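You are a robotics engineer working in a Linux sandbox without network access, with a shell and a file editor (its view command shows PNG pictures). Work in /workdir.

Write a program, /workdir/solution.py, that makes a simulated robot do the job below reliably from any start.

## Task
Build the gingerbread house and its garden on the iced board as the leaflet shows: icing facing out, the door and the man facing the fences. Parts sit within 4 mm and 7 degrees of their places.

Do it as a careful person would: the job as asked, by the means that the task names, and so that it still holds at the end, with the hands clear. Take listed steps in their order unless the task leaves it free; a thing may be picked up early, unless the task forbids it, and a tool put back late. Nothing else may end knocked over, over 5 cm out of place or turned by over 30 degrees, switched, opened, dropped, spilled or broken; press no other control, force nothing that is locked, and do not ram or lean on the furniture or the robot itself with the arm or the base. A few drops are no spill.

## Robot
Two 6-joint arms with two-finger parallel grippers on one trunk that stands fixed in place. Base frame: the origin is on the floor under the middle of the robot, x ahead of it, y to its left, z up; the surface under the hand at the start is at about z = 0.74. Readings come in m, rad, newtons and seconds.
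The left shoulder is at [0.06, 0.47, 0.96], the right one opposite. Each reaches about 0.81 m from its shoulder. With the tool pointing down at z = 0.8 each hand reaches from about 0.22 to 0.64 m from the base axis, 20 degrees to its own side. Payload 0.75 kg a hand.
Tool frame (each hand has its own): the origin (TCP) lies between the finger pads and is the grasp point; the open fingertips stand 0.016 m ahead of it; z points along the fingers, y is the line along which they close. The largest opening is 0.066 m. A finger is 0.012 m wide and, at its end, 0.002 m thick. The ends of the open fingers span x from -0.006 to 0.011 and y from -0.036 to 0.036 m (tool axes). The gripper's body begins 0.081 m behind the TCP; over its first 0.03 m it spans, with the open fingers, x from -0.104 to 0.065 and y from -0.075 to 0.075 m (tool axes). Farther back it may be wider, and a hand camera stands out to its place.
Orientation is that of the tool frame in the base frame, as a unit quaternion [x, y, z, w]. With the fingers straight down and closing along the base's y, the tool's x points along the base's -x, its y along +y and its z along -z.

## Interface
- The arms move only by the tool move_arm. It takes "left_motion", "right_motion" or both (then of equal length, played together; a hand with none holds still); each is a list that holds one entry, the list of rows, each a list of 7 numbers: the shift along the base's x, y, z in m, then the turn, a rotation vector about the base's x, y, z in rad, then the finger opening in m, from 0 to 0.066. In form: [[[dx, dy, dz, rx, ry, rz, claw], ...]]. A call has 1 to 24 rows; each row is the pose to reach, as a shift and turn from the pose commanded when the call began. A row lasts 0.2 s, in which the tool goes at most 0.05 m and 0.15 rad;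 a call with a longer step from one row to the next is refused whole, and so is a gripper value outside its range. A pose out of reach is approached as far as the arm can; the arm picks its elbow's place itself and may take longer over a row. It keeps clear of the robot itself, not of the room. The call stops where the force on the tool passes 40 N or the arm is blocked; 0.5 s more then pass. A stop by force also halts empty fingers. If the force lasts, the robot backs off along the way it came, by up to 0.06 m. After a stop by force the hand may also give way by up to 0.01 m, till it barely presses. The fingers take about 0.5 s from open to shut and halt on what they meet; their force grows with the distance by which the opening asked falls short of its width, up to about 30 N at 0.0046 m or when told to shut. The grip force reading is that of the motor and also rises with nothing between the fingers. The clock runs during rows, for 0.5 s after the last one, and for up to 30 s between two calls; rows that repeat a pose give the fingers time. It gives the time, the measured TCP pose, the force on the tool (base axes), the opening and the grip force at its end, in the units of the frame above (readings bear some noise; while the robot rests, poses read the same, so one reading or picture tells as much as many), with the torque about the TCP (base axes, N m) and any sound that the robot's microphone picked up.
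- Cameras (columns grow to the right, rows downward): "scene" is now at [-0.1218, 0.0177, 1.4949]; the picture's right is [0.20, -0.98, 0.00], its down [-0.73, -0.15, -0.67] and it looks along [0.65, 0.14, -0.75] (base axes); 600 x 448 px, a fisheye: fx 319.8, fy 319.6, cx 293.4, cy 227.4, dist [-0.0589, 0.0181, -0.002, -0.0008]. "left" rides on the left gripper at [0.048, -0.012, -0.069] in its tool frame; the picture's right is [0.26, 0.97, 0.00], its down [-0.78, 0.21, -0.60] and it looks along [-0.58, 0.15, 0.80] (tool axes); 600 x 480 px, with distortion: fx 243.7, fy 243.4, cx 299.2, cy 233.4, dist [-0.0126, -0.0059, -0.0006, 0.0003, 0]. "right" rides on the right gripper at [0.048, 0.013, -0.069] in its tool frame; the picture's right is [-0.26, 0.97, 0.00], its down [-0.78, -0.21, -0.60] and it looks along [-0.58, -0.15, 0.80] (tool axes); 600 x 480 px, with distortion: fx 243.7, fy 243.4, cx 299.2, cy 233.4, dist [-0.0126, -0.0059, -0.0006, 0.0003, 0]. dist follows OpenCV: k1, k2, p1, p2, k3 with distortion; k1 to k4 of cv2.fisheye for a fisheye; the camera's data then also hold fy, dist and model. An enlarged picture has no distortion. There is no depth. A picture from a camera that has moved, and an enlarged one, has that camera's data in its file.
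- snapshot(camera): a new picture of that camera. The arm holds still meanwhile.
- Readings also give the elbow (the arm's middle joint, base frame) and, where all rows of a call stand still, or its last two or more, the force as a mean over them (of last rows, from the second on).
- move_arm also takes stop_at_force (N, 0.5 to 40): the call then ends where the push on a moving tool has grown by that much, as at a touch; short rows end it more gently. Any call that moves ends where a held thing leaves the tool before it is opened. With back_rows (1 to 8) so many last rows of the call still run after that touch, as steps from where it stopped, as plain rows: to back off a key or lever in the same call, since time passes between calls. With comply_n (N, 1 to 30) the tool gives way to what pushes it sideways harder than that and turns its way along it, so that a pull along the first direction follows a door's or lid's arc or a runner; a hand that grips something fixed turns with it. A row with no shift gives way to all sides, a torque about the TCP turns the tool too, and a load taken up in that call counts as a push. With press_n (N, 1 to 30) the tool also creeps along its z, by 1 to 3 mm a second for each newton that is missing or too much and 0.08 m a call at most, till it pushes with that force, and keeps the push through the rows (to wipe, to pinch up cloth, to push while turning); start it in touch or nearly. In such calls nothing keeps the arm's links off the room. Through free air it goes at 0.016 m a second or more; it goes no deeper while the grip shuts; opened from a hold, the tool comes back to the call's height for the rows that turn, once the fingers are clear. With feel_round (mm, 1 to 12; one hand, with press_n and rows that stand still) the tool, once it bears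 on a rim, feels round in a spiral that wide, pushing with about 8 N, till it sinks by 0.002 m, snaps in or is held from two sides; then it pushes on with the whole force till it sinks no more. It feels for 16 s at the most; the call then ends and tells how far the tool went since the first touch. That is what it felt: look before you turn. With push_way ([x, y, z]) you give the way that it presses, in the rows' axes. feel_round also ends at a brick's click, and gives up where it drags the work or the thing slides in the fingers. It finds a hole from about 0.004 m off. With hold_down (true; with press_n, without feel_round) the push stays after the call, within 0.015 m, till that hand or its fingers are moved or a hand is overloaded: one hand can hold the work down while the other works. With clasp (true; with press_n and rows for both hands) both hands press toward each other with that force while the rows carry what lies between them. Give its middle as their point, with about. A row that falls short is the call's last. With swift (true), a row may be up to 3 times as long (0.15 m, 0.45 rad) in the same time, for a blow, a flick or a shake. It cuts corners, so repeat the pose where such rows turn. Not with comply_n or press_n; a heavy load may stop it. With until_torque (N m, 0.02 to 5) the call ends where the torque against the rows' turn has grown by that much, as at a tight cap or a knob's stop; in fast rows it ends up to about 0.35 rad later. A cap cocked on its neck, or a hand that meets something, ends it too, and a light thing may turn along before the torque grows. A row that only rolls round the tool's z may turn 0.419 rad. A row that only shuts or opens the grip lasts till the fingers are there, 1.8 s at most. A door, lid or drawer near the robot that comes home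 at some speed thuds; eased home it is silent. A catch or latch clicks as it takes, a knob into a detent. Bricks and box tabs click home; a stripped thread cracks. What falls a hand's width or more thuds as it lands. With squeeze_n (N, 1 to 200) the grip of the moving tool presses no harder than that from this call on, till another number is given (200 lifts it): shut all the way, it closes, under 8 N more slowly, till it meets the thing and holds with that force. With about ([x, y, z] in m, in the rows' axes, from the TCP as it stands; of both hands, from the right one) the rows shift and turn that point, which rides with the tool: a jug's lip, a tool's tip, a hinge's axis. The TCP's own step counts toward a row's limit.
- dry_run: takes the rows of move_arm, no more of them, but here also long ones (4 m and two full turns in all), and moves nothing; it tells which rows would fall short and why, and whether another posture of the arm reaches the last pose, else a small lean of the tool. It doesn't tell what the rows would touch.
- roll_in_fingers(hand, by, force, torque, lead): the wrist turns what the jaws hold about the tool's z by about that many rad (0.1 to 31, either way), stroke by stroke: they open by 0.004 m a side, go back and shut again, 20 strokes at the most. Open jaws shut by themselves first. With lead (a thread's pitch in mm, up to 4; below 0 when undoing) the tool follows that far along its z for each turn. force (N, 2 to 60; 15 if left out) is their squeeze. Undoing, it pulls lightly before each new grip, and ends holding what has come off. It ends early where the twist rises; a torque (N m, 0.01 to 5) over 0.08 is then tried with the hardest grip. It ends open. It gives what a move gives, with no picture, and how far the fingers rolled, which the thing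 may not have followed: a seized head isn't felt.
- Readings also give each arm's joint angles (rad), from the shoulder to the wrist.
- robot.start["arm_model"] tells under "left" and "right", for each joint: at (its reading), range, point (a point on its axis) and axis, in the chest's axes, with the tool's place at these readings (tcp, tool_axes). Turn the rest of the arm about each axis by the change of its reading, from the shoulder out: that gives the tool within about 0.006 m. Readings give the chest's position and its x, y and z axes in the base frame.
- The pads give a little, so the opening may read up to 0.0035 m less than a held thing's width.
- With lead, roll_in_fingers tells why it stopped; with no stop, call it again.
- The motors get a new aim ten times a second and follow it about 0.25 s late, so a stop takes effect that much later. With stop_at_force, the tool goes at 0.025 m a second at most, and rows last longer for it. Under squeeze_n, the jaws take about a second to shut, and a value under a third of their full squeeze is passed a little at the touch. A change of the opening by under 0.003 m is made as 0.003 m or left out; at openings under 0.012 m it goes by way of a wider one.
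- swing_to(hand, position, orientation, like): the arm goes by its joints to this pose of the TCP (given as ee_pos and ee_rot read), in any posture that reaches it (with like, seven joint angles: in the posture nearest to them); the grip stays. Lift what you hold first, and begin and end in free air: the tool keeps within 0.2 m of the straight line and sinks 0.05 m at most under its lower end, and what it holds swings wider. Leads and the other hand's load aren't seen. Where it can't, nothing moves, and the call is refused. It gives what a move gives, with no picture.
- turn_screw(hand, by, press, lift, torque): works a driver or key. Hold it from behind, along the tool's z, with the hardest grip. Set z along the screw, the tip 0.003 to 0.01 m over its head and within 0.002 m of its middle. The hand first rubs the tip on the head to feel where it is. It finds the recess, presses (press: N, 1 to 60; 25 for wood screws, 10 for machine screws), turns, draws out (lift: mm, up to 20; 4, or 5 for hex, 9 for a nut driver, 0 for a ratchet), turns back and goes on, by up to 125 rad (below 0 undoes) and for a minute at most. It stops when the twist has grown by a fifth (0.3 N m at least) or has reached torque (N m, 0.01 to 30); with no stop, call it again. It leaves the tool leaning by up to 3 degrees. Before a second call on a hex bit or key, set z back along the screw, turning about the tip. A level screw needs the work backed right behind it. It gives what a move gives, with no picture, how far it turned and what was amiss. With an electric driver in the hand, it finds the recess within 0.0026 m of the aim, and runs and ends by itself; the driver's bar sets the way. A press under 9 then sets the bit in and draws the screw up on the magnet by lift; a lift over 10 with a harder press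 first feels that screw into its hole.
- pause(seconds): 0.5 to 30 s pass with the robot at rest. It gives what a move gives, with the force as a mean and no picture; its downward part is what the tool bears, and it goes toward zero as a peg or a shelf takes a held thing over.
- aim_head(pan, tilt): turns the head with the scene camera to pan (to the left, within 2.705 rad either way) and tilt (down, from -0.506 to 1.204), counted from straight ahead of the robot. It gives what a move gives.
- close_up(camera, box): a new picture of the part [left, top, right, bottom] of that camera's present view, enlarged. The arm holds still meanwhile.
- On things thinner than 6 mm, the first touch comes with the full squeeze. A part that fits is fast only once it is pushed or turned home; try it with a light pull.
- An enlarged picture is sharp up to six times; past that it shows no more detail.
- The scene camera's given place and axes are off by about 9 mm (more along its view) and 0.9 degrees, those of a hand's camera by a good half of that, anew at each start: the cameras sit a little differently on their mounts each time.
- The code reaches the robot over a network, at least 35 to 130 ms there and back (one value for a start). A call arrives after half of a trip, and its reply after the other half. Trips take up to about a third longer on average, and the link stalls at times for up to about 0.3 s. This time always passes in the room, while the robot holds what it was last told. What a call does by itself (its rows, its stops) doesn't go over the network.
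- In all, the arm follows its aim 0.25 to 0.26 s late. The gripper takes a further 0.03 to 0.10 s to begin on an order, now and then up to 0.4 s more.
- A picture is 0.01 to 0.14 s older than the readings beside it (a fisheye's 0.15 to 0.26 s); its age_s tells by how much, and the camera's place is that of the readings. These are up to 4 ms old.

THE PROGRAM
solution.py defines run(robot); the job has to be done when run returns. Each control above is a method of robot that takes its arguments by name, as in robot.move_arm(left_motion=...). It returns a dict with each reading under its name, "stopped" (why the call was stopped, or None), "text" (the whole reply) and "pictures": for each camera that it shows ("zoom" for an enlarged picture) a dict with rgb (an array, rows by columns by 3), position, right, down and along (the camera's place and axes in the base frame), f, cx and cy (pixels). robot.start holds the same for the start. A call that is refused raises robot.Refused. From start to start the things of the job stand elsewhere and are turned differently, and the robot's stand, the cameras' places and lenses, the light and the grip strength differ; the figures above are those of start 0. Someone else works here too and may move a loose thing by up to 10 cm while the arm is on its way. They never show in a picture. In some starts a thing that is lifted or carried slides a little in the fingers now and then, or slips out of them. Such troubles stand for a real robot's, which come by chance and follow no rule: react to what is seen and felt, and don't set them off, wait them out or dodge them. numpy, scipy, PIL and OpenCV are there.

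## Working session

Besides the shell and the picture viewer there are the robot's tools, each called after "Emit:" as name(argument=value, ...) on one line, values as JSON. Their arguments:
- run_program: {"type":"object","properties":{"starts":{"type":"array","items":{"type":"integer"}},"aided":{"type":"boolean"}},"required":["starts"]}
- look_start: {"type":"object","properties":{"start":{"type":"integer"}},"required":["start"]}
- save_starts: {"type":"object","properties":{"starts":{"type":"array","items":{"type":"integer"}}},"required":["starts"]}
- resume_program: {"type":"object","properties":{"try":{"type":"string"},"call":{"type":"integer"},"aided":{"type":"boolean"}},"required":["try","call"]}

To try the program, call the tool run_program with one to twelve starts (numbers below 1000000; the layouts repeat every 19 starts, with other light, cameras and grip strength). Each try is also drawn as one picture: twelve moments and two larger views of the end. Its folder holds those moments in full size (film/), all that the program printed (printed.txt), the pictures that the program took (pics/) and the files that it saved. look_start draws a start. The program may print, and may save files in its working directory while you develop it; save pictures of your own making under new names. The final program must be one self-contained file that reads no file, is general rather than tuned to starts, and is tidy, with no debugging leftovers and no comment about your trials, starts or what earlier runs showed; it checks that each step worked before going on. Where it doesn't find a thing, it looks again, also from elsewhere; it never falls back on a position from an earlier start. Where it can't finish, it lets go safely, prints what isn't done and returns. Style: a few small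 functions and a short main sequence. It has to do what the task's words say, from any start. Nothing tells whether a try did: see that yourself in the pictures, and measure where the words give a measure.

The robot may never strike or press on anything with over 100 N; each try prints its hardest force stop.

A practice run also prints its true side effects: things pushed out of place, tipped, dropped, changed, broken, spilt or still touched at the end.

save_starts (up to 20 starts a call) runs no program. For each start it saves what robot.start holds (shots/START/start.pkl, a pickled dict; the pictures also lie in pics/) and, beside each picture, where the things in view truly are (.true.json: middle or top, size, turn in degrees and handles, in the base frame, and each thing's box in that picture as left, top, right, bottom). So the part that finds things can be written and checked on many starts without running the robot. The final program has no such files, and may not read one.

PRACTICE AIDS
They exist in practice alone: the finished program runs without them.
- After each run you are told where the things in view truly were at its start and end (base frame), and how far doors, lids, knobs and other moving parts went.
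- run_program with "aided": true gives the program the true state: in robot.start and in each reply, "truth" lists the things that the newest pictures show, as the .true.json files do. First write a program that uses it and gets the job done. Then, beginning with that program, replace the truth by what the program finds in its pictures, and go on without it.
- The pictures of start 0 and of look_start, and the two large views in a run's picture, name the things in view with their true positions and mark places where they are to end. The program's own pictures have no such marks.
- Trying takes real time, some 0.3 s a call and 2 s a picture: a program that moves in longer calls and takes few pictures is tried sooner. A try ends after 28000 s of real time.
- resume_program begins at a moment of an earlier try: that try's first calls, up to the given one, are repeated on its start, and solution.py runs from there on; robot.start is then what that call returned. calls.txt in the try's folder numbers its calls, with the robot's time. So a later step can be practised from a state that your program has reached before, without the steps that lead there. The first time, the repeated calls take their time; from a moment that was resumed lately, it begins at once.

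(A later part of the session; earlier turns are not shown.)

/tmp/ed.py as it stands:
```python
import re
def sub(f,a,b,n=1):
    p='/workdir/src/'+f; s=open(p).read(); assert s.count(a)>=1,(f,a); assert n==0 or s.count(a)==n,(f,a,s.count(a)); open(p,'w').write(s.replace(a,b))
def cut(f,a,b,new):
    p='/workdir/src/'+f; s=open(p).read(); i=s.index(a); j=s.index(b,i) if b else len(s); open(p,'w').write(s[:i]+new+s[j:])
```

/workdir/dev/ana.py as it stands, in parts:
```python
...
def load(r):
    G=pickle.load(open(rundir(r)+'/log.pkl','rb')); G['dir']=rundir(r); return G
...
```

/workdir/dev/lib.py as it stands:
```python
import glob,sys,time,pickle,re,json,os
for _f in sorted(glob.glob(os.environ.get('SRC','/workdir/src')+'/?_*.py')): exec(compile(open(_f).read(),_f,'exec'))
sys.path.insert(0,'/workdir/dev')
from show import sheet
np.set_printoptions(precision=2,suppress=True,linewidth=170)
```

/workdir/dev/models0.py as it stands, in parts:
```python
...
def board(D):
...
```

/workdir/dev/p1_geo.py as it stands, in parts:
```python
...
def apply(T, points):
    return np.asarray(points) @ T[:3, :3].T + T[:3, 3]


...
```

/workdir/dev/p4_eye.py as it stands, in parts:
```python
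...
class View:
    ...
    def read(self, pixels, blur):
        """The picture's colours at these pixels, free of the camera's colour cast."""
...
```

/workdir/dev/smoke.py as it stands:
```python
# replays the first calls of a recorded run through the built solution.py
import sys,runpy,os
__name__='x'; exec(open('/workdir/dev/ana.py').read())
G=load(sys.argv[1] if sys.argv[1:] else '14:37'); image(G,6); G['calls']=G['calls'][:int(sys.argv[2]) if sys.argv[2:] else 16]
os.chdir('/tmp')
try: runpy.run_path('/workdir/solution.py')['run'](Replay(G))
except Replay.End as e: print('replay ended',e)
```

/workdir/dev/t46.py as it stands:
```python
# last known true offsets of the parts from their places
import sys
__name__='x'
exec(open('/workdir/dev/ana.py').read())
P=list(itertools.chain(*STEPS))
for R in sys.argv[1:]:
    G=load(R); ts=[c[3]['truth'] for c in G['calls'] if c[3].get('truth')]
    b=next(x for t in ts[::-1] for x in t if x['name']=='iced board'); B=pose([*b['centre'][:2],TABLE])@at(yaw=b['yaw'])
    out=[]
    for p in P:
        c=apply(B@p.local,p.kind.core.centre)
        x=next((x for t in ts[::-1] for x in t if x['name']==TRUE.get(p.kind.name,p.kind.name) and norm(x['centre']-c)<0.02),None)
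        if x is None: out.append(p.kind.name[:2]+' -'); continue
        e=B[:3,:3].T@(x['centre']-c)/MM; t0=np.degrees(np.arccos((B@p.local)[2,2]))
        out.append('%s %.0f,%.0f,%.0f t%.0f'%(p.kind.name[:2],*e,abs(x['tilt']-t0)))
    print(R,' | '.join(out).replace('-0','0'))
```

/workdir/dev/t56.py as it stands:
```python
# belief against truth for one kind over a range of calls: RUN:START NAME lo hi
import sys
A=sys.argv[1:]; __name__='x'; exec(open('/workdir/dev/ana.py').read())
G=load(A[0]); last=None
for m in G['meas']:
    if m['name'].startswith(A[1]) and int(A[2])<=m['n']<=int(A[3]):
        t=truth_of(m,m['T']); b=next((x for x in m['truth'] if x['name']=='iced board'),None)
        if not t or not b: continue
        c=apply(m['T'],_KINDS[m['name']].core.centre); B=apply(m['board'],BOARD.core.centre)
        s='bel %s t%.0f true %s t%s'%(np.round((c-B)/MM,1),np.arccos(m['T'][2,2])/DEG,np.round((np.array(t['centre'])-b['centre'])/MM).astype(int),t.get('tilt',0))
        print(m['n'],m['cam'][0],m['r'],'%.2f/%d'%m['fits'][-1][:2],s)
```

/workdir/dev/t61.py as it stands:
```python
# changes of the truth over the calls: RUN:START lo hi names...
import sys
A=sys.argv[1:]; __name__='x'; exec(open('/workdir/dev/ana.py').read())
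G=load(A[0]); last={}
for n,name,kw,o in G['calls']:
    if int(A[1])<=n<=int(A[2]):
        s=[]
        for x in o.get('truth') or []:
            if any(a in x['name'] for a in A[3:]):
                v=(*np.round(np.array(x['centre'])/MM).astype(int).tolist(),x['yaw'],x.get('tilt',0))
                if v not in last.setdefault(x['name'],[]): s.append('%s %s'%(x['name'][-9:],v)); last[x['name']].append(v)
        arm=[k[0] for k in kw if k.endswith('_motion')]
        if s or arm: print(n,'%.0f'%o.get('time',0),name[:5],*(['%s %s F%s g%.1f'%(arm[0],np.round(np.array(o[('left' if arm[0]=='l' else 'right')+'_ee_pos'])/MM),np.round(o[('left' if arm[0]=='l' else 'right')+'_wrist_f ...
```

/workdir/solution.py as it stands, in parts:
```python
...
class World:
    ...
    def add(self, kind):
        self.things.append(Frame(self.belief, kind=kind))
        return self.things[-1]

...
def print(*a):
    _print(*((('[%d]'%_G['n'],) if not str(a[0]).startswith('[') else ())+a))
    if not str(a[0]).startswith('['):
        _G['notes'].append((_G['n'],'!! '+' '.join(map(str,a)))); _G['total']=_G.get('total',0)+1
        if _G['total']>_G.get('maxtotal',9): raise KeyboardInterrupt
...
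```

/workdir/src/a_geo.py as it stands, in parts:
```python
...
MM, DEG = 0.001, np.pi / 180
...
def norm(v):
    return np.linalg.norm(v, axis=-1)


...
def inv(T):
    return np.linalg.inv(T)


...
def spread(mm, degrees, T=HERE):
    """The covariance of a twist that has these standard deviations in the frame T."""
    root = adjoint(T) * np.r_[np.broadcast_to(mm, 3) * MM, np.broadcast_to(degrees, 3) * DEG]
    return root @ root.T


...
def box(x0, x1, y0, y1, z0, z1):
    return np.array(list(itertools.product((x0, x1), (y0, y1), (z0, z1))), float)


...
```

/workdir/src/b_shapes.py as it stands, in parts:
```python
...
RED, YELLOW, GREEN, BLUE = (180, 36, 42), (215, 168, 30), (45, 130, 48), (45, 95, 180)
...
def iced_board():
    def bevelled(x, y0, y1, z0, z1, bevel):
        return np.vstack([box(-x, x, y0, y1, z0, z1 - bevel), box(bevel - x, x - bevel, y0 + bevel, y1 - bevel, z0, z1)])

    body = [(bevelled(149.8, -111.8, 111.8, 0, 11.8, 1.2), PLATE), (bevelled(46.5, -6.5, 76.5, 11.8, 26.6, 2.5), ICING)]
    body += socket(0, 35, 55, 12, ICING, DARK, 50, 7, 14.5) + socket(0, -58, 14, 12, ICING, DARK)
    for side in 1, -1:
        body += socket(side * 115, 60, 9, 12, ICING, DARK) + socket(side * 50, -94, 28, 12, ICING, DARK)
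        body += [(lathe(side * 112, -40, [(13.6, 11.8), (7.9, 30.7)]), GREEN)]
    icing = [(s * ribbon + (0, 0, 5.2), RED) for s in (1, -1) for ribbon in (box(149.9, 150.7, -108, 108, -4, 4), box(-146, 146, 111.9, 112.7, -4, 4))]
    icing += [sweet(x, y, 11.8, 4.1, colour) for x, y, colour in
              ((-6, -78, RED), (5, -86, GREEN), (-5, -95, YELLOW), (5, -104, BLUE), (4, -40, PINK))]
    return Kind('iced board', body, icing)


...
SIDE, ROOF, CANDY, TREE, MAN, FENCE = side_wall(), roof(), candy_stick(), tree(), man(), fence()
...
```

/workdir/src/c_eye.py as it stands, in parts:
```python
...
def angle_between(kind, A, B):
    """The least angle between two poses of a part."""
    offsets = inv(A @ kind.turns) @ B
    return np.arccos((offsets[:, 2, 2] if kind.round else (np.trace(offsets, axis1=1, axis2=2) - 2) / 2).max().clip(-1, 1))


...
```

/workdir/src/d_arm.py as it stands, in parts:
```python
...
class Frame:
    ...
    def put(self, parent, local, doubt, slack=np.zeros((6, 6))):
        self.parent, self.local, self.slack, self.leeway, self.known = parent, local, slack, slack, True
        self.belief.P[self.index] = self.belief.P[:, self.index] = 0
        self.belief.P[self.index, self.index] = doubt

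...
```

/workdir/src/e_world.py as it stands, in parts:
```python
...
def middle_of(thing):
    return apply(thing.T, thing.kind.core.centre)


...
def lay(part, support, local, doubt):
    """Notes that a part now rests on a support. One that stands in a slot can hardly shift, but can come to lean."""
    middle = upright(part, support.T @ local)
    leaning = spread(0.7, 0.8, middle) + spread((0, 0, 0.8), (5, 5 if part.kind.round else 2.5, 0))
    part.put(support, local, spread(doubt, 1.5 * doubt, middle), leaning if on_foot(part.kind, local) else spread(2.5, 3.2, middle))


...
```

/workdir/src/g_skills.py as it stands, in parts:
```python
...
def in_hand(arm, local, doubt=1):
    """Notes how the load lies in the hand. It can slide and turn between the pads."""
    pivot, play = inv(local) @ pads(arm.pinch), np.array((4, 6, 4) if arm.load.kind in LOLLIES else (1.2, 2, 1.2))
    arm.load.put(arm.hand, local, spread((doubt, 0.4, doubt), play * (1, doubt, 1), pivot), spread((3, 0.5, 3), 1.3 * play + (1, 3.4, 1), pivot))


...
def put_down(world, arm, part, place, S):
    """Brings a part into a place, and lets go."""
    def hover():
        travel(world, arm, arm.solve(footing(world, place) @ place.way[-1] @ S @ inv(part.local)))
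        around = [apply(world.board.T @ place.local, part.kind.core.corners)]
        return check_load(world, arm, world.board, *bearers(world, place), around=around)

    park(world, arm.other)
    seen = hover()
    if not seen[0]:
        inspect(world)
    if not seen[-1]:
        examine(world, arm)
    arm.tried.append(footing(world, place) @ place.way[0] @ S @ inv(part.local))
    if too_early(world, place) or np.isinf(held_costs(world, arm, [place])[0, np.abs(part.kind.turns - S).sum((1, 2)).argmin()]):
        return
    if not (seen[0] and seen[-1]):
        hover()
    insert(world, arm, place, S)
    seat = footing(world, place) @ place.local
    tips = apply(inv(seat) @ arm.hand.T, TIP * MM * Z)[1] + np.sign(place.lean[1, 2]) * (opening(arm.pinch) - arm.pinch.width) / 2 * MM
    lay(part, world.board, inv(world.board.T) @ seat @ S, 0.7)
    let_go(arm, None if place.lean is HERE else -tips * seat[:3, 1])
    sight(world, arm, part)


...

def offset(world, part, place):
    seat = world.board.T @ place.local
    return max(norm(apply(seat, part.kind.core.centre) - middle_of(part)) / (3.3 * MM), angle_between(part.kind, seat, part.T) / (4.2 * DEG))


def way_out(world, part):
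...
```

```bash
cd /workdir; cat src/f_plan.py
```

```text
# ---------------------------------------------------------------- planning

BACK = at(z=-60)  # from a grip to where the open hand hovers before it
HAND_OVER, STOP_OVER, RASH = 5, 4, 50  # costs in the measure of strain; a rash way is taken only if there is no other
Grips = namedtuple('Grips', 'poses pinches gaps costs swaps')


def opening(pinch):
    return min(WIDE, round(pinch.width + abs(pinch.skew) / 2) + 9)


def pads(pinch):
    """Where a pinch's point lies in the tool's frame."""
    return at(finger_middle(TIP - pinch.depth), 0, TIP - pinch.depth)


def askew(pinch):
    """From the hand's pose square to a part to the one with the pinch's skew."""
    return pads(pinch) @ turn(0, pinch.skew * DEG) @ inv(pads(pinch))


def fits(kind, hands, gap):
    """Which of these poses of the open hand, with the ways to them, are clear of a part."""
    free = np.all([clearance(solid, hands, [(kind.core, HERE)], 9 * MM) > 8 * MM for solid in (*palm(1), palm(-1)[1])], 0)
    for back, need in (0, 1), (15, 1), (35, 1), (60, 10):
        free &= clearance(fingers(gap), hands @ at(z=-back), [(kind.core, HERE)], 11 * MM) > need * MM
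    return free


@functools.cache
def grips_of(kind):
    """The hand's poses on a part, with their pinches, openings and costs, and the cost of a hand-over between any two."""
    poses, pinches, spins = [], [], turn(1, np.arange(0, 360, 7.5 if kind.round else 15) * DEG)
    for pinch in kind.pinches:
        frames = [pose(np.array(pinch.point) * MM, axes(np.cross(pinch.axis, Y if pinch.axis[1] ** 2 < 0.4 else X), s * pinch.axis))
                  for s in ((1,) if kind.round else (1, -1))]
        hands = np.vstack([T @ spins @ inv(pads(pinch)) for T in frames])
        poses.append(hands[fits(kind, hands, opening(pinch))])
        pinches += [pinch] * len(poses[-1])
    poses = np.vstack(poses)
    swaps = np.min([swap_costs(kind, S @ poses, poses) for S in kind.turns], 0)
    return Grips(poses, pinches, np.array([*map(opening, pinches)]), np.array([pinch.cost for pinch in pinches]), swaps)


def swap_costs(kind, given, taken):
    """The cost of a hand-over between any two of these poses of the hands, judged by a few balls along each hand.
    On a lollipop's head the fingers of both hands pass between each other. A wafer may crack between two hands."""
    tips = [(x, y, z, r) for x, z, r in ((3, 10, 7), (2, -6, 12)) for y in ((-15, 15) if kind in LOLLIES else (0,))]
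    balls = np.array([*tips, (0, 0, -30, 20), (0, 0, -58, 26), (0, 0, -110, 60), (50, 0, -88, 22), (-85, 0, -118, 42)]) * MM
    a, b = (apply(poses, balls[:, :3]) for poses in (given, taken))
    room = functools.reduce(np.minimum, (cdist(a[:, i], b[:, j]) - balls[i, 3] - balls[j, 3]
                                         for i, j in itertools.product(range(len(balls)), repeat=2)))
    return np.where(room > 5 * MM, HAND_OVER + 2 * np.clip(1 - room / (20 * MM), 0, 1) + RASH * (kind is FENCE), np.inf)


def room_of(arm, q, gap, obstacles, within, load=None):
    """How near the arm comes to the obstacles at each of these joint angles; its bulky parts need 6 mm more."""
    (claws, hands), *bulk = arm.bodies(q, gap)
    room = clearance(claws, hands, obstacles, within)
    if load:
        room = clearance(load.kind.core, hands @ load.local, obstacles, within, room)
    for solid, poses in bulk[:3]:
        room = clearance(solid, poses, obstacles, within + 6 * MM, room + 6 * MM) - 6 * MM
    return room


def stance_costs(arm, way, gaps, obstacles):
    """The cost of gripping or letting go at each of the hand's poses way[0], with the hover behind it and the way from it.
    One that may brush past something is a last resort."""
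    hands = way[0]
    stops = [hands, hands @ BACK, way[-1], hands @ at(z=-25), *way[1:-1]]
    q = arm.solve(np.array(stops))
    costs = np.where(np.abs(q - q[0]).max((0, 2)) < 1.2, strain(q).max(0), np.inf)
    for T in arm.tried:  # what has failed once is less likely to work
        costs += 3 * ((norm(hands[:, :3, 3] - T[:3, 3]) < 25 * MM) & (norm(hands[:, :3, :3] - T[:3, :3]).max(1) < 0.45))
    for gap in np.unique(gaps):
        worst = np.full(len(hands), np.inf)
        for k, need in enumerate([1, 6, 4] + [1] * (len(stops) - 3)):
            live = np.flatnonzero((gaps == gap) & np.isfinite(costs) & (worst > -1.5))
            worst[live] = np.minimum(worst[live], room_of(arm, q[k, live], gap, obstacles, (need + 7) * MM) / MM - need)
        costs += np.where(worst > -1.5, 3 * np.clip(1 - worst / 7, 0, 1) ** 2 + 25 * (worst < 0), np.inf)
    return costs


def grip_costs(world, part, way, arm, poses, gaps):
    """For each grip (columns) and each of the part's turns (rows): the cost of an arm's using it along the part's way."""
    hands = way[:, None, None] @ part.kind.turns[:, None] @ poses
    costs = stance_costs(arm, hands.reshape(len(way), -1, 4, 4), np.tile(gaps, hands.shape[1]), world.obstacles(part))
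    return costs.reshape(hands.shape[1:3])


def bearers(world, place):
    """The gables, if the place hangs on them."""
    on_house = place.kind in (SIDE, ROOF, CANDY) and abs(place.local[1, 3] - 35 * MM) < MM
    return [part for part in world.carried_by(world.board) if part.kind in GABLES] if on_house else []


def footing(world, place):
    """The frame in which a place is given: the board's, but a place between the gables follows them as they lean."""
    gables, shift = bearers(world, place), 0
    if len(gables) == 2 and place.kind is not CANDY:
        height = 60 * MM if place.kind is SIDE else 90 * MM
        shift = np.clip(np.mean([apply(part.local, height * Z)[1] for part in gables]) - 35 * MM, -2.5 * MM, 2.5 * MM)
    return world.board.T @ pose(shift * Y)


def way_in(world, place):
    """All poses that the part, as it is held, would have on the hand's way to and at a place."""
    return footing(world, place) @ (place.way if place.lean is HERE else np.insert(place.way, 1, place.local @ place.lean, axis=0))


def free_places(world, part):
    """Places where a part can be put down for a while: the board's front yard for a roof, and spots on the table."""
    yard = clearance(ROOF.core, (world.board.T @ YARD.local)[None], world.obstacles(part, world.board), 0.01)
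    yield [YARD] if part.kind is ROOF and yard > 4 * MM else []
    reach = part.kind.core.radius
    spots = np.array([pose(spot) for spot in table_spots(world.table, 0.03, 0.7 * reach + 0.05)])
    disc = Solid([(lathe(0, 0, [(reach / MM, 2), (reach / MM, 30)], 12), CLOTH)])
    spots = spots[clearance(disc, spots, world.obstacles(part)[1:], 0.02) > 10 * MM]
    ease = [np.abs(norm(spots[:, :2, 3] - arm.shoulder[:2, 3]) - 0.42) for arm in world.arms]
    best = {cost.argmin() for cost in (*ease, np.maximum(*ease))} if len(spots) else ()
    for rest in part.kind.rests:
        yield [straight(part.kind, inv(world.board.T) @ spots[k] @ S @ rest, 5) for k in best for S in SPINS[:12:3]]


def costs_to_go(world, part, goals, stops):
    """For each arm and grip: what it costs to get the part from there to one of the goals. Also the stops, each
    with the cost of going on from it."""
    def stances(place):
        way = way_in(world, place)
        return np.array([grip_costs(world, part, way, arm, grips.poses, grips.gaps).min(0) for arm in world.arms])

    grips = grips_of(part.kind)
    final, between = np.min([stances(goal) + goal.cost for goal in goals], 0), [stances(stop) for stop in stops]
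    value = final + grips.costs
    for _ in range(2):
        stops = [stop._replace(cost=STOP_OVER + (costs + value).min()) for stop, costs in zip(stops, between)]
        handed = (grips.swaps + value[::-1, None]).min(2)
        value = grips.costs + np.min([final, handed, *(costs + stop.cost for costs, stop in zip(between, stops))], 0)
    return value, stops


def meeting(world, part, giver, grip):
    """The giver's joint angles for handing the part to the other arm in this grip, and that hand's pose on it; or None."""
    taker, grips = giver.other, grips_of(part.kind)
    given, best = inv(part.local), (np.inf, None)
    obstacles = world.obstacles(part)
    own, others = ([fingers(pinch.width), fingers(opening(pinch)), arm.lens, arm.palm]
                   for arm, pinch in ((giver, giver.pinch), (taker, grips.pinches[grip])))
    for taken in part.kind.turns[::len(part.kind.turns) // 25 + 1] @ grips.poses[grip]:
        hands = np.array([part.local @ taken @ at(z=-back) for back in (0, 20, 40, 60)])
        if any(clearance(solid, hands, [(solid, HERE) for solid in own], 0.01).min() < 3 * MM for solid in others):
            continue
        across = given[:3, 2] - taken[:3, 2]
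        frame = pose(part.kind.core.centre, axes(across, given[:3, 2] + taken[:3, 2] + 0.1 * given[:3, 0]))
        poses = np.array([pose((x, y, z), axes(-giver.side * Y + tilt * X, X)) @ R @ inv(frame) for R in SPINS[::2]
                          for x in (0.33, 0.41) for y in (-0.06, 0, 0.06) for z in (0.93, 0.98, 1.04) for tilt in (0, 0.4, -0.4)])
        q = [arm.solve(poses @ T) for arm, T in ((giver, given), (giver, given @ BACK), (taker, taken), (taker, taken @ BACK))]
        costs = sum(map(strain, q)) + 12 * (poses @ frame)[:, 2, 3] + 0.3 * np.abs(q[0] - giver.q) @ LEVERS
        costs[~(np.maximum(np.abs(q[0] - q[1]), np.abs(q[2] - q[3])).max(1) < 1)] = np.inf
        for k in np.argsort(costs)[:60]:
            if costs[k] < best[0] and all(room_of(arm, angles[k, None], 30, obstacles, 0.03, part if angles is q[0] else None) > 0.025
                                          for arm, angles in zip((giver, giver, taker, taker), q)):
                best = costs[k], (q[0][k], taken)
    return best[1]


def route(world, arm, goal):
    """Joint angles by which an arm gets to the goal. It keeps the clearer of all things, the farther it is from both ends."""
    obstacles, ends = world.obstacles(arm.load, arms=[arm.other]), np.array([arm.q, goal])
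    gap = arm.gap if arm.load else max(arm.gap, arm.claw)
    spare = room_of(arm, ends, gap, obstacles, 0.03, arm.load)

    def free(q):
        need = (np.minimum(0.7 * spare, spare - MM) + growth * np.abs(q[:, None] - ends) @ LEVERS).min(1).clip(max=0.022)
        return room_of(arm, q, gap, obstacles, 0.025, arm.load) >= need

    chance, hands = np.random.default_rng(0), arm.true_chain(ends)[-1]
    nodes = [arm.home, *arm.solve(hands @ BACK), *arm.solve(at(z=60) @ hands), *arm.solve(at(z=120) @ hands)]
    nodes += [end + (0, -up, out * up, 0, 0, 0) for end in (*ends, ends.mean(0)) for up in (0.1, 0.2, 0.35, 0.6) for out in (0, 0.7)]
    for count, growth in (0, 0.1), (15, 0.1), (0, 0.04), (100, 0.015):
        nodes += [chance.normal(end, (0.3, 0.3, 0.3, 0.3, 0.3, 0.2)) - (0, 0.2, 0, 0, 0, 0) for end in (*ends, ends.mean(0)) for _ in range(count)]
        q = np.array([node for node in nodes if np.isfinite(strain(node))])
        q = np.vstack([ends, q[free(q)]])
        lengths, passed = np.abs(q[:, None] - q) @ LEVERS + 0.1, set()
        for _ in range(150):
            before, path = dijkstra(lengths, indices=1, return_predecessors=True)[1], [0]
            while path[-1] >= 0:
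                path.append(before[path[-1]])
            if len(path) == 2:
                break
            for a, b in itertools.pairwise(path[:-1]):
                if (a, b) not in passed and not free(np.linspace(q[a], q[b], int(lengths[a, b] / 0.02))).all():
                    lengths[a, b] = lengths[b, a] = np.inf
                    break
                passed.add((a, b))
            else:
                return q[path[1:-1]]
    raise Trouble(f'no way for the {arm.name} arm')


def travel(world, arm, goal):
    if np.abs(goal - arm.q) @ LEVERS > 0.004:
        for q in route(world, arm, goal):
            arm.sweep(q)


def park(world, *arms):
    for arm in arms:
        if np.abs(arm.q - arm.home).max() > 0.1:
            travel(world, arm, arm.home)


def viewpoints(world, arm, target, distance, room, slopes=(45, 62, 80)):
    """Joint angles from which an arm's camera sees a point past the fingertips, the easiest first."""
    sights = [turn(2, heading) @ turn(1, (90 + slope) * DEG) @ S for heading in np.arange(0, 360, 30) * DEG
              for slope in slopes for S in SPINS[::4]]
    hands = pose(target) @ np.array(sights) @ at(z=-distance / MM) @ turn(0, -18 * DEG) @ inv(arm.camera.local)
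    q = arm.solve(hands[(hands @ inv(WRIST))[:, 0, 3] > 0.08])
    q = q[strain(q) < 1.5]
    q = q[room_of(arm, q, WIDE, world.obstacles(arm.load, arms=[arm.other]), room + MM, arm.load) > room]
    return q[np.argsort(strain(q) + 0.3 * np.abs(q - arm.q) @ LEVERS)]
```

```bash
cd /workdir; timeout 60 python - <<'EOF'
exec(open('/tmp/ed.py').read())
sub('g_skills.py','''    lay(part, world.board, inv(world.board.T) @ seat @ S, 0.7)
''','''    lay(part, world.board, inv(world.board.T) @ seat @ S, 2 if part.kind is CANDY else 0.7)
''')
sub('g_skills.py','''def offset(world, part, place):
    seat = world.board.T @ place.local
    return max(norm(apply(seat, part.kind.core.centre) - middle_of(part)) / (3.3 * MM), angle_between(part.kind, seat, part.T) / (4.2 * DEG))
''','''def offset(world, part, place):
    """The candy stick is allowed less: it can slide along the ridge, and only its ends show that."""
    seat, allowed = world.board.T @ place.local, 2.5 * MM if part.kind is CANDY else 3.3 * MM
    return max(norm(apply(seat, part.kind.core.centre) - middle_of(part)) / allowed, angle_between(part.kind, seat, part.T) / (4.2 * DEG))
''')
EOF
diff -r src old/src_9 | wc -l; cd dev; timeout 100 python t56.py 024:180 side 190 340 | cut -c1-150; timeout 100 python t61.py 024:180 200 240 wall | cut -c1-220
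```

```text
12
194 s True 0.98/450 bel [-24.5 269.8  64.6] t0 true [-23 268  67] t0
195 l True 0.81/151 bel [-25.2 269.6  65.4] t1 true [-23 268  68] t0
198 s True 0.93/146 bel [39.5 84.3 70.9] t16 true [37 84 71] t16
199 l True 0.90/179 bel [37.3 83.8 69.9] t16 true [37 84 70] t16
203 r True 0.93/252 bel [34.9 67.9 62.3] t16 true [36 67 62] t16
204 s True 0.87/69 bel [34.9 67.2 62.7] t16 true [36 66 62] t17
205 l True 0.86/169 bel [34.9 67.  62.7] t16 true [36 66 62] t17
211 r True 0.87/230 bel [34.  59.6 45.1] t16 true [35 59 45] t16
212 s True 0.74/65 bel [34.  59.6 45.1] t16 true [35 59 45] t16
213 l True 0.88/157 bel [34.1 59.5 45.2] t16 true [35 59 45] t17
215 r True 0.88/191 bel [35.  60.5 39.8] t16 true [36 60 39] t17
216 s True 0.81/82 bel [35.  60.6 39.7] t16 true [36 60 40] t17
217 l True 0.90/157 bel [35.  60.6 39.7] t16 true [36 60 40] t17
219 r True 0.87/132 bel [32.7 59.8 34.5] t16 true [33 59 34] t18
220 s True 0.72/57 bel [32.7 59.7 34.5] t16 true [33 59 34] t18
221 l True 0.82/119 bel [32.8 59.8 34.5] t16 true [33 59 34] t17
226 l True 0.79/198 bel [34.3 49.  28.4] t6 true [34 48 29] t6
234 s True 0.77/244 bel [34.1 49.1 28.3] t6 true [34 48 29] t6
236 s True 0.76/229 bel [34.1 49.2 28.2] t6 true [34 48 29] t6
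241 l True 0.87/450 bel [-94.4 280.5  26.4] t0 true [-91 280  27] t0
243 l True 0.87/450 bel [-94.2 280.8  26.4] t0 true [-91 280  27] t0
248 s True 0.94/450 bel [-93.1 281.2  65.5] t0 true [-91 280  67] t0
249 l True 0.81/291 bel [-93.3 281.1  65.8] t0 true [-91 280  68] t0
253 s True 0.94/250 bel [-122.2   38.9  173.5] t1 true [-123   38  176] t0
254 l True 0.88/302 bel [-122.2   38.9  173.5] t1 true [-123   38  176] t0
256 r True 0.91/380 bel [-121.7   38.8  173.3] t1 true [-122   38  175] t0
258 r True 0.85/208 bel [-121.8   39.   173.2] t1 true [-122   38  175] t0
265 s True 0.93/207 bel [-121.3   38.4  174.4] t1 true [-121   39  175] t0
266 r True 0.91/180 bel [-121.3   38.4  174.4] t1 true [-121   39  175] t0
270 s True 0.85/194 bel [ 33.7 -85.8  70.4] t16 true [ 32 -84  72] t17
271 r True 0.90/223 bel [ 32.8 -83.4  71.7] t16 true [ 32 -83  72] t17
275 l True 0.94/247 bel [ 31.2 -67.1  63.7] t16 true [ 31 -68  63] t17
276 s True 0.70/170 bel [ 31.3 -67.3  63.7] t16 true [ 31 -68  63] t17
277 r True 0.91/206 bel [ 31.3 -67.7  63.5] t16 true [ 31 -68  63] t17
282 l True 0.87/197 bel [ 34.8 -59.2  45.7] t16 true [ 34 -59  46] t17
283 s True 0.65/55 bel [ 34.8 -58.9  45.9] t16 true [ 34 -59  45] t17
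284 r True 0.83/169 bel [ 34.7 -59.1  45.3] t16 true [ 34 -60  45] t17
286 l True 0.53/198 bel [ 34.7 -58.4  41.3] t16 true [ 34 -59  42] t17
287 s True 0.64/49 bel [ 34.7 -58.4  41.3] t16 true [ 34 -59  42] t17
288 r True 0.78/159 bel [ 34.8 -58.5  41.5] t16 true [ 34 -59  42] t17
290 l True 0.96/122 bel [ 36.  -59.1  36.8] t16 true [ 35 -60  37] t17
291 s True 0.59/59 bel [ 36.  -59.1  36.8] t16 true [ 36 -59  37] t17
292 r True 0.82/148 bel [ 36.  -59.   36.8] t16 true [ 36 -59  37] t17
297 r True 0.88/405 bel [ 36.5 -49.   29. ] t6 true [ 36 -49  29] t6
302 r True 0.87/450 bel [ 36.6 -49.   29. ] t6 true [ 36 -49  29] t6
304 r True 0.98/450 bel [ 36.5 -49.1  29.1] t6 true [ 36 -49  29] t6
312 s True 0.86/190 bel [ 32.  -70.2  68.9] t7 true [ 30 -72  70] t7
313 r True 0.87/267 bel [ 31.6 -70.2  68.7] t7 true [ 30 -72  70] t7
317 s True 0.83/191 bel [ 33.1 -83.3  72.8] t11 true [ 30 -83  73] t12
318 r True 0.88/179 bel [ 32.  -83.   73.4] t11 true [ 30 -83  73] t12
322 l True 0.94/288 bel [ 32.4 -64.1  63.5] t11 true [ 32 -64  63] t12
323 s True 0.79/125 bel [ 32.4 -63.4  63.7] t11 true [ 31 -63  63] t12
324 r True 0.88/174 bel [ 32.4 -63.4  63.7] t11 true [ 31 -63  63] t12
329 l True 0.90/205 bel [ 36.3 -57.   45.4] t11 true [ 36 -57  45] t12
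330 s True 0.86/67 bel [ 36.3 -57.1  45.4] t11 true [ 36 -58  44] t12
331 r True 0.89/146 bel [ 36.3 -57.5  45.3] t11 true [ 35 -58  44] t12
334 l True 0.98/110 bel [ 37.4 -57.2  36.8] t11 true [ 36 -57  36] t12
335 s True 0.78/67 bel [ 37.4 -57.2  36.7] t11 true [ 36 -57  35] t12
336 r True 0.88/113 bel [ 37.3 -57.1  36.6] t11 true [ 36 -57  35] t12
338 l True 0.94/113 bel [ 36.  -56.6  33.8] t11 true [ 35 -57  34] t12
339 s True 0.84/60 bel [ 36.  -56.5  33.8] t11 true [ 35 -57  34] t12
340 r True 0.85/109 bel [ 36.1 -56.5  33.9] t11 true [ 35 -57  34] t12
200 433 move_ r [ 486. -478. 1051.] F[-2.  0. -1.] g66.1 side wall (442, 238, 783, -100.0, 0); side wall (570, 42, 825, -172.0, 16); all stand (545, 220, 751, -100.0, 0)
201 436 move_ r [ 560. -146.  955.] F[-4. -3.  0.] g66.1 side wall (570, 42, 824, -172.0, 16)
202 437 move_ l [576.  34. 850.] F[-3.  2.  0.] g7.3 side wall (569, 25, 818, -172.0, 16)
204 0 close side wall (569, 24, 818, -172.0, 17)
206 442 move_ l [579.  35. 851.] F[-1. -0. -0.] g7.3 side wall (573, 25, 819, -172.0, 17)
207 443 move_ l [578.  34. 851.] F[-3.  2.  0.] g7.3 side wall (572, 25, 819, -172.0, 17)
208 445 move_ l [572.  35. 850.] F[ 6. -6. -2.] g7.3 side wall (566, 25, 818, -172.0, 17)
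209 448 move_ l [575.  26. 851.] F[-3.  2.  1.] g7.3 side wall (566, 17, 819, -180.0, 17)
210 449 move_ l [576.  25. 833.] F[-4.  5.  0.] g7.3 side wall (568, 17, 801, 180.0, 16)
213 0 close side wall (568, 17, 801, 180.0, 17)
214 454 move_ l [577.  26. 828.] F[ 6. -5. -2.] g7.3 side wall (569, 18, 795, -180.0, 17)
216 0 close side wall (569, 18, 796, -180.0, 17)
218 458 move_ l [575.  26. 823.] F[-3.  1.  1.] g7.3 side wall (566, 17, 790, -180.0, 18)
221 0 close side wall (566, 17, 790, -180.0, 17)
222 462 move_ l [574.  24. 822.] F[-2.  1.  0.] g17.5 side wall (567, 13, 789, -180.0, 10)
223 464 move_ l [573.   5. 822.] F[-5.  6.  0.] g17.1 side wall (567, 6, 785, -180.0, 5)
224 466 move_ l [563.  10. 839.] F[ 7. -6. -0.] g17.1 side wall (567, 6, 785, -180.0, 6)
225 468 move_ l [543.  20. 873.] F[ 5. -5. -0.] g17.1 
227 477 move_ l [543.  20. 874.] F[ 5. -5. -1.] g29.4 
228 480 move_ l [ 565.  420. 1006.] F[ 5. -1.  1.] g29.4 
229 484 move_ l [ 221.  620. 1080.] F[2. 2. 1.] g29.4 
230 484 move_ r [ 563. -144.  954.] F[-1.  0.  0.] g66.1 
231 487 move_ r [ 473. -500. 1056.] F[ 4. -1.  1.] g66.1 
232 490 move_ r [ 220. -620. 1081.] F[ 2. -2.  1.] g66.1 
239 505 move_ l [436. 156. 929.] F[-3.  3. -1.] g16.4 
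240 506 move_ l [425. 169. 833.] F[-1.  0.  0.] g16.4 
```

```bash
cd /workdir/dev; timeout 100 python ana.py 024:180 ls 330 520 | grep '#' | cut -c1-150;  timeout 100 python t56.py 024:180 side 341 900 | cut -c1-150 | head -50; timeout 200 python t46.py 24:180 24:190 24:191 24:192 24:193 24:194 24:195 24:196 24:197 24:203 24:204 24:207
```

```text
#353 pick_up left roof
#363 put_down left roof
#389 pick_up right roof
#400 !! the right arm stopped: stopped in row 7 (right hand): the held thing left the tool; the commanded pose is now the measured one
#412 pick_up right roof
#423 put_down right roof
#441 !! something holds the right hand back
#444 put_down right roof
#478 pick_up left roof
#488 put_down left roof
345 r True 0.93/450 bel [ 35.1 -51.   28.6] t0 true [ 35 -51  29] t0
350 s True 0.82/105 bel [ 35.1 -50.6  28.2] t1 true [ 35 -51  29] t0
351 s True 0.90/244 bel [34.  52.3 28.5] t1 true [34 51 29] t0
409 s True 0.83/106 bel [ 35.2 -50.5  28.2] t1 true [ 35 -51  29] t0
410 s True 0.94/265 bel [33.9 52.3 28.4] t1 true [34 51 29] t0
474 s None 0.00/0 bel [ 35.2 -50.5  28.2] t1 true [ 35 -51  29] t0
475 s True 0.96/255 bel [33.9 52.3 28.4] t1 true [35 51 29] t0
521 s None 0.00/0 bel [ 35.2 -50.6  28.2] t1 true [ 36 -51  29] t0
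522 s None 0.40/15 bel [33.9 52.3 28.4] t1 true [35 51 29] t0
596 s None 0.00/0 bel [ 35.2 -50.5  28.2] t1 true [ 35 -51  29] t0
597 s None 0.44/18 bel [33.9 52.3 28.4] t1 true [35 51 29] t0
767 s None 0.00/0 bel [ 35.2 -50.5  28.2] t1 true [ 35 -51  29] t0
768 s None 0.50/18 bel [33.9 52.3 28.4] t1 true [35 51 29] t0
884 s None 0.00/0 bel [ 35.2 -50.5  28.2] t1 true [ 35 -51  29] t0
885 s None 0.55/20 bel [33.9 52.3 28.3] t1 true [35 51 29] t0
24:180 wi 0,0,1 t0 | do 1,-1,1 t0 | si 0,0,1 t0 | si 0,0,1 t0 | ro 1,0,1 t0 | ro 0,0,1 t0 | ca 0,-1,0 t0 | tr 1,1,0 t0 | tr 0,0,0 t0 | re -1,0,1 t3 | ye 1,2,1 t3 | ma 1,0,1 t0 | fe 0,0,1 t0 | fe 0,1,2 t0
24:190 wi 0,0,1 t0 | do -1,-1,1 t0 | si 0,1,1 t0 | si 0,1,1 t0 | ro 0,0,1 t0 | ro -1,1,1 t0 | ca 0,1,0 t0 | tr 0,-1,0 t0 | tr -1,0,0 t0 | re 0,0,1 t0 | ye -1,0,1 t2 | ma -1,0,1 t0 | fe -1,1,1 t0 | fe -1,0,1 t0
24:191 wi 1,-1,1 t0 | do 1,-2,1 t0 | si 1,-2,1 t0 | si 1,-1,1 t0 | ro 1,-1,1 t0 | ro 0,-1,1 t0 | ca 1,-1,0 t0 | tr 1,0,0 t0 | tr 0,0,0 t0 | re 0,0,1 t0 | ye -1,-1,1 t3 | ma 1,0,1 t0 | fe 0,0,1 t0 | fe 1,-1,1 t0
24:192 wi 1,0,1 t0 | do 1,-1,1 t0 | si 1,1,1 t0 | si 1,0,1 t0 | ro 1,1,1 t0 | ro 0,1,1 t0 | ca 1,0,0 t0 | tr 1,0,0 t0 | tr 0,0,0 t0 | re 1,0,1 t0 | ye -1,0,1 t2 | ma 0,0,1 t0 | fe 1,-1,1 t0 | fe 0,0,2 t0
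24:193 wi 1,0,1 t0 | do 1,-1,1 t0 | si 1,0,1 t0 | si 0,0,1 t0 | ro 1,-1,1 t0 | ro 0,0,1 t0 | ca 1,-4,0 t0 | tr 1,0,0 t0 | tr 0,-1,0 t0 | re 2,-1,1 t3 | ye -1,-1,1 t3 | ma 1,-1,1 t0 | fe 0,0,1 t0 | fe 0,0,1 t0
24:194 wi 0,1,1 t0 | do 0,-1,1 t0 | si 0,2,1 t0 | si 0,2,1 t0 | ro 1,0,1 t0 | ro 0,1,1 t0 | ca 0,0,0 t0 | tr 0,0,0 t0 | tr 0,1,0 t0 | re -2,1,1 t3 | ye 1,-1,1 t3 | ma -1,1,1 t0 | fe -1,1,1 t0 | fe -1,2,1 t0
24:195 wi 0,0,1 t0 | do 0,-1,1 t0 | si 0,0,1 t0 | si -1,0,1 t0 | ro 0,0,1 t0 | ro -1,0,1 t0 | ca 0,0,0 t0 | tr 0,0,0 t0 | tr 0,-1,0 t0 | re 1,1,1 t3 | ye 0,0,1 t0 | ma -1,-1,1 t0 | fe -1,0,1 t0 | fe -1,0,2 t0
24:196 wi 0,0,1 t0 | do 0,-2,1 t0 | si 0,0,1 t0 | si 0,0,1 t0 | ro 1,0,1 t0 | ro -1,0,1 t0 | ca 0,0,0 t0 | tr 0,0,0 t0 | tr -1,0,0 t0 | re -2,0,1 t2 | ye -1,1,1 t2 | ma -1,-1,1 t0 | fe 0,0,1 t0 | fe -1,-1,1 t0
24:197 wi 0,0,1 t0 | do 0,-1,1 t0 | si 0,0,1 t0 | si 0,0,1 t0 | ro 1,0,1 t0 | ro -1,0,1 t0 | ca 0,-1,0 t0 | tr 0,-1,0 t0 | tr -1,0,0 t0 | re -1,0,1 t3 | ye -1,1,1 t3 | ma 1,-1,1 t0 | fe 0,0,1 t0 | fe 0,0,1 t0
24:203 wi 1,0,1 t0 | do 1,-1,1 t0 | si 1,1,1 t0 | si 0,1,1 t0 | ro 1,1,1 t0 | ro 0,1,1 t0 | ca 1,0,0 t0 | tr 0,1,0 t0 | tr 0,1,0 t0 | re 0,0,1 t0 | ye -1,1,1 t3 | ma 0,0,1 t0 | fe 0,-1,1 t0 | fe 0,1,1 t0
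24:204 wi 1,0,1 t0 | do 1,-1,1 t0 | si 0,1,1 t0 | si 0,0,1 t0 | ro 1,1,1 t0 | ro 0,1,1 t0 | ca 1,-1,0 t0 | tr 1,0,0 t0 | tr 0,-1,0 t0 | re 0,-1,1 t0 | ye 0,1,1 t2 | ma 0,0,1 t0 | fe 0,0,1 t0 | fe 0,0,1 t0
24:207 wi 0,0,1 t0 | do 0,0,1 t0 | si 0,0,1 t0 | si -1,1,1 t0 | ro 0,0,1 t0 | ro -1,1,1 t0 | ca 0,0,0 t0 | tr 0,1,0 t0 | tr -1,1,0 t0 | re -1,0,1 t0 | ye -1,1,1 t0 | ma -1,0,1 t0 | fe -1,1,1 t0 | fe 0,-1,1 t0
```

```bash
cd /workdir; cat dev/build.py; timeout 100 python dev/build.py; wc solution.py; sed -n 1,60p solution.py; timeout 280 python dev/smoke.py 24:190 100 2>&1 | tail -3
```

```text
import glob,sys
src=''.join(open(f).read() for f in sorted(glob.glob('/workdir/src/?_*.py')))
extra=''.join('\n\n'+open('/workdir/dev/'+f).read() for f in sys.argv[1:] if f.endswith('.py'))
extra+=''.join('\n'+f for f in sys.argv[1:] if not f.endswith('.py'))+'\n'
open('/workdir/solution.py','w').write(src+(extra if sys.argv[1:] else ''))
print(len(src.splitlines()),'lines')
2123 lines
  2123  14903 110853 solution.py
"""Builds the gingerbread house and its garden.

Models of the parts are matched to the pictures. A Kalman filter turns the matches into the poses of the parts
and the errors of the arms and cameras. For each part a planner then picks grips, with a hand-over or a stop on
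the way where one arm can't do it all, and each step is checked before the next is planned.
"""
import functools
import itertools
from collections import Counter, namedtuple

import cv2
import numpy as np
from scipy.linalg import block_diag
from scipy.sparse.csgraph import dijkstra
from scipy.spatial import ConvexHull
from scipy.spatial.distance import cdist
from scipy.spatial.transform import Rotation

MM, DEG = 0.001, np.pi / 180
X, Y, Z = np.eye(3)
HERE = np.eye(4)
TABLE = 0.74


class Trouble(Exception):
    """A step didn't go as planned."""


# ---------------------------------------------------------------- poses (4 x 4) and twists (shift, turn)

def norm(v):
    return np.linalg.norm(v, axis=-1)


def unit(v):
    return np.asarray(v, float) / np.maximum(norm(v), 1e-12)[..., None]


def rot(v):
    return cv2.Rodrigues(np.asarray(v, float))[0]


def rotvec(R):
    return Rotation.from_matrix(R).as_rotvec()


def pose(p=(0, 0, 0), R=np.eye(3)):
    T = np.eye(4)
    T[:3, :3], T[:3, 3] = R, p
    return T


def at(x=0, y=0, z=0, yaw=0):
    """A pose given in mm and degrees."""
    return pose(np.array([x, y, z]) * MM, rot(Z * yaw * DEG))


def turn(axis, angles):
    """The poses that are turned by these angles about the axis 0, 1 or 2."""
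    T = np.tile(HERE, (*np.shape(angles), 1, 1))
replay ended close_up
```

```bash
cd /workdir; timeout 60 python - <<'EOF'
import ast,re,collections
s=open('solution.py').read(); t=ast.parse(s)
defs=set()
for n in ast.walk(t):
    if isinstance(n,(ast.FunctionDef,ast.ClassDef)): defs.add(n.name)
for n in t.body:
    if isinstance(n,ast.Assign):
        for x in ast.walk(n):
            if isinstance(x,ast.Name) and isinstance(x.ctx,ast.Store): defs.add(x.id)
    if isinstance(n,(ast.Import,ast.ImportFrom)):
        for a in n.names: defs.add((a.asname or a.name).split('.')[0])
for d in sorted(defs):
    if len(re.findall(r'\b'+re.escape(d)+r'\b',s))<2: print('unused',d)
print(max(map(len,s.splitlines())), sum(len(l)>140 for l in s.splitlines()))
print([ (n.name,n.end_lineno-n.lineno+1) for n in ast.walk(t) if isinstance(n,ast.FunctionDef) and n.end_lineno-n.lineno>27])
print(re.findall(r'(?i)\b(?:truth|trial|debug|start \d+|run \d+|pickle|open\()',s))
EOF
cd dev; timeout 250 python mock.py 9 12 2>&1 | grep -E "FAILED|NOGRIP|ROUTEFAIL|done|Error" | head
```

```text
151 4
[('rough_fit', 29), ('fit', 30), ('measure', 29), ('route', 32), ('insert', 41), ('__init__', 38)]
['trial', 'trial', 'trial', 'trial', 'trial', 'trial', 'trial', 'trial', 'trial', 'trial', 'trial', 'trial', 'trial', 'trial', 'trial', 'trial', 'trial', 'trial', 'trial', 'trial', 'trial']
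```

```bash
cd /workdir; grep -n "trial" src/*.py | cut -c1-170; awk 'length>140{print FILENAME": "FNR}' src/*.py
```

```text
src/c_eye.py:146:        """For each mark (rows) at each of its trial pixels (columns): the step in colour, and its worth from 0 to 1."""
src/c_eye.py:173:    def value_of(trials, blur):
src/c_eye.py:174:        pixels = outline.view.project(outline.seen[:, None].astype(np.float32) + trials.astype(np.float32) @ moves)
src/c_eye.py:175:        return outline.trust @ outline.likeness(pixels, blur)[1] * (1 - 0.012 * (trials ** 2).sum(1))
src/c_eye.py:180:        trials = start + np.array(list(itertools.product(*steps)))
src/c_eye.py:181:        trials = trials[norm(trials) < max(3.6, norm(start) + 0.5)]
src/c_eye.py:182:        return trials, np.concatenate([value_of(batch, blur) for batch in np.array_split(trials, len(trials) // 2000 + 1)])
src/c_eye.py:185:    trials, worth = search(np.zeros(6), (0, 1, 2) if sizes[2] > 1.5 * coarse else (0, 1), 30 * coarse, coarse)
src/c_eye.py:188:        best = trials[worth.argmax()] if rivals else np.zeros(6)
src/c_eye.py:189:        worth[norm((trials - best) * sizes) < 3 * coarse] = 0
src/c_eye.py:317:        trials = (poses[:, None] @ middle @ moves @ inv(middle)).reshape(-1, 4, 4)
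src/c_eye.py:318:        trials[:, 2, 3] += (TABLE - 3 * MM - apply(trials, kind.core.points)[..., 2].min(1)).clip(0)
src/c_eye.py:319:        return trials, sum(search.covers(trials) for search in searches)
src/c_eye.py:330:        trials, worth = scatter(poses, 50, 0.12 * size * scale, 14 * scale)
src/c_eye.py:332:        poses, worth = trials[best[np.argsort(-worth[best])]], np.sort(worth[best])[::-1]
src/b_shapes.py: 75
src/c_eye.py: 315
src/f_plan.py: 184
src/g_skills.py: 167
```

```bash
cd /workdir; grep -n "guess" src/c_eye.py | head -5; sed -i 's/\btrials\b/guesses/g; s/its trial pixels/the pixels tried for it/' src/c_eye.py; timeout 60 python - <<'EOF'
exec(open('/tmp/ed.py').read())
sub('b_shapes.py','''    icing = [(s * ribbon + (0, 0, 5.2), RED) for s in (1, -1) for ribbon in (box(149.9, 150.7, -108, 108, -4, 4), box(-146, 146, 111.9, 112.7, -4, 4))]
''','''    ribbons = box(149.9, 150.7, -108, 108, -4, 4), box(-146, 146, 111.9, 112.7, -4, 4)
    icing = [(s * ribbon + (0, 0, 5.2), RED) for s in (1, -1) for ribbon in ribbons]
''')
sub('f_plan.py','''        nodes += [chance.normal(end, (0.3, 0.3, 0.3, 0.3, 0.3, 0.2)) - (0, 0.2, 0, 0, 0, 0) for end in (*ends, ends.mean(0)) for _ in range(count)]
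''','''        nodes += [chance.normal(end, (0.3, 0.3, 0.3, 0.3, 0.3, 0.2)) - (0, 0.2, 0, 0, 0, 0)
                  for end in (*ends, ends.mean(0)) for _ in range(count)]
''')
sub('g_skills.py','''    arm.load.put(arm.hand, local, spread((doubt, 0.4, doubt), play * (1, doubt, 1), pivot), spread((3, 0.5, 3), 1.3 * play + (1, 3.4, 1), pivot))
''','''    slack = spread((3, 0.5, 3), 1.3 * play + (1, 3.4, 1), pivot)
    arm.load.put(arm.hand, local, spread((doubt, 0.4, doubt), play * (1, doubt, 1), pivot), slack)
''')
EOF
sed -n 305,335p src/c_eye.py; sed -n 168,195p src/c_eye.py
```

```text
198:def fit(view, thing, T, prior, guess=HERE):
199:    """Fits a thing to the picture, from a guess of how it has moved from T. The match holds the twist from T, the
202:    outline, stiffness = Outline(view, thing, T @ guess, 160), block_diag(inv(prior), 1 / 0.6 ** 2)
203:    x = rough = np.r_[twist_of(guess @ nudge(rough_fit(outline, prior))) if len(outline.points) >= 15 else np.zeros(6), 0]
        fine = [best(T @ turn(2, np.arange(-9, 10, 3) * DEG), 0.12, 9)[0] for *_, T in best(pose(spot) @ SPINS, 0.6, 13)[:5]]
        fine.sort(key=lambda item: -item[0])
        return [T for gain, share, T in fine[:3] if gain > 0.8 * fine[0][0] and share > 0.22]


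def likely_poses(searches, kind, spot):
    """The poses near a spot, turned in any way, in which a part best explains several views."""
    def scatter(poses, count, mm, degrees):
        moves = np.tile(HERE, (len(poses), count, 1, 1))
        moves[..., :3, 3] = chance.normal(0, mm * MM, (len(poses), count, 3))
        moves[..., :3, :3] = Rotation.from_rotvec(chance.normal(0, degrees * DEG, (len(poses) * count, 3))).as_matrix().reshape(-1, count, 3, 3)
        moves[:, 0] = HERE
        guesses = (poses[:, None] @ middle @ moves @ inv(middle)).reshape(-1, 4, 4)
        guesses[:, 2, 3] += (TABLE - 3 * MM - apply(guesses, kind.core.points)[..., 2].min(1)).clip(0)
        return guesses, sum(search.covers(guesses) for search in searches)

    chance, size = np.random.default_rng(0), kind.look.radius / MM
    middle = at(z=BALL) if kind in LOLLIES else pose(kind.look.skin[0].mean(0))
    for mm in size * np.array([0.6, 0.25, 0.1, 0.04]):
        poses, worth = scatter((pose(spot) @ inv(middle))[None], 3000, mm, 180)
        best = np.argsort(-worth)[:40]
        poses = poses[best]
        spot = np.average((poses @ middle)[:, :3, 3], 0, worth[best].clip(1e-6))
    for scale in 0.8 ** np.arange(10):
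        poses[-3:] = [poses[0] @ middle @ turn(axis, np.pi) @ inv(middle) for axis in range(3)]
        guesses, worth = scatter(poses, 50, 0.12 * size * scale, 14 * scale)
        best = worth.reshape(-1, 50).argmax(1) + 50 * np.arange(len(poses))
        poses, worth = guesses[best[np.argsort(-worth[best])]], np.sort(worth[best])[::-1]
    found = []
    for T in poses[worth > max(0.8 * worth[0], 0.04)]:
        if all(angle_between(kind, T, other) > 20 * DEG for other in found):
    """Slides an outline over the picture as far as the prior allows, coarse to fine; returns the best twist."""
    root = np.linalg.cholesky(prior)
    _, sizes, modes = np.linalg.svd((outline.flow @ root).reshape(-1, 6) / np.sqrt(len(outline.flow)), full_matrices=False)
    moves = (outline.drift @ root @ modes.T).transpose(0, 2, 1).astype(np.float32)

    def value_of(guesses, blur):
        pixels = outline.view.project(outline.seen[:, None].astype(np.float32) + guesses.astype(np.float32) @ moves)
        return outline.trust @ outline.likeness(pixels, blur)[1] * (1 - 0.012 * (guesses ** 2).sum(1))

    def search(start, free, reach, blur):
        steps = [np.arange(-(n := int(min(reach, 3.3 * s) / (1.3 * blur))), n + 1) * 1.3 * blur / s if k in free else [0]
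                 for k, s in enumerate(sizes + 1e-9)]
        guesses = start + np.array(list(itertools.product(*steps)))
        guesses = guesses[norm(guesses) < max(3.6, norm(start) + 0.5)]
        return guesses, np.concatenate([value_of(batch, blur) for batch in np.array_split(guesses, len(guesses) // 2000 + 1)])

    coarse = int(np.clip(sizes[0] / 5, 1, 8))
    guesses, worth = search(np.zeros(6), (0, 1, 2) if sizes[2] > 1.5 * coarse else (0, 1), 30 * coarse, coarse)
    rivals = []
    while len(rivals) < 4 and (worth.max() > 0 or not rivals):
        best = guesses[worth.argmax()] if rivals else np.zeros(6)
        worth[norm((guesses - best) * sizes) < 3 * coarse] = 0
        for blur in sorted({coarse, (coarse + 1) // 2, (coarse + 3) // 4, 1}, reverse=True):
            for free in (0, 1, 2), (3, 4, 5), (0, 1, 2):
                near, value = search(best, free, 4 * blur, blur)
                best = near[value.argmax()]
        rivals.append((value.max(), tuple(best)))
    return root @ modes.T @ max(rivals)[1]
```

```bash
cd /workdir; timeout 60 python - <<'EOF'
exec(open('/tmp/ed.py').read())
sub('c_eye.py','''        moves[..., :3, :3] = Rotation.from_rotvec(chance.normal(0, degrees * DEG, (len(poses) * count, 3))).as_matrix().reshape(-1, count, 3, 3)
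''','''        turns = Rotation.from_rotvec(chance.normal(0, degrees * DEG, (len(poses) * count, 3)))
        moves[..., :3, :3] = turns.as_matrix().reshape(-1, count, 3, 3)
''')
EOF
timeout 100 python dev/build.py; timeout 400 python dev/smoke.py 24:190 130 2>&1 | tail -3; cd dev; timeout 100 python mock.py 3 2>&1 | tail -3 | cut -c1-300; cd ..; rm -rf old/src_10; cp -r src old/src_10; df -h /workdir | tail -1
```

```text
2127 lines
replay ended move_arm
== layout 3 unknown: []
WINDOW pick:l(0,78,w8) hand:l(-26,78,w8) put_:r0(z-0.3) DOOR G pick:l(0,78,w8) put_:l0(z-0.7) SIDE W pick:l(-21,56,w8) put_:l11(z-0.9) SIDE W pick:l(-31,55,w8) hand:l(21,56,w8) put_:r0(z-1.0) ROOF pick:l(0,20,w22) put_:lYARD(z-0.9) {route 4 1s} pick:r(0,20,w22) put_:r0(z-0.9) {route 4 0s} ROOF pick:
/dev/vda        252G  5.9G   76G   8% /
```

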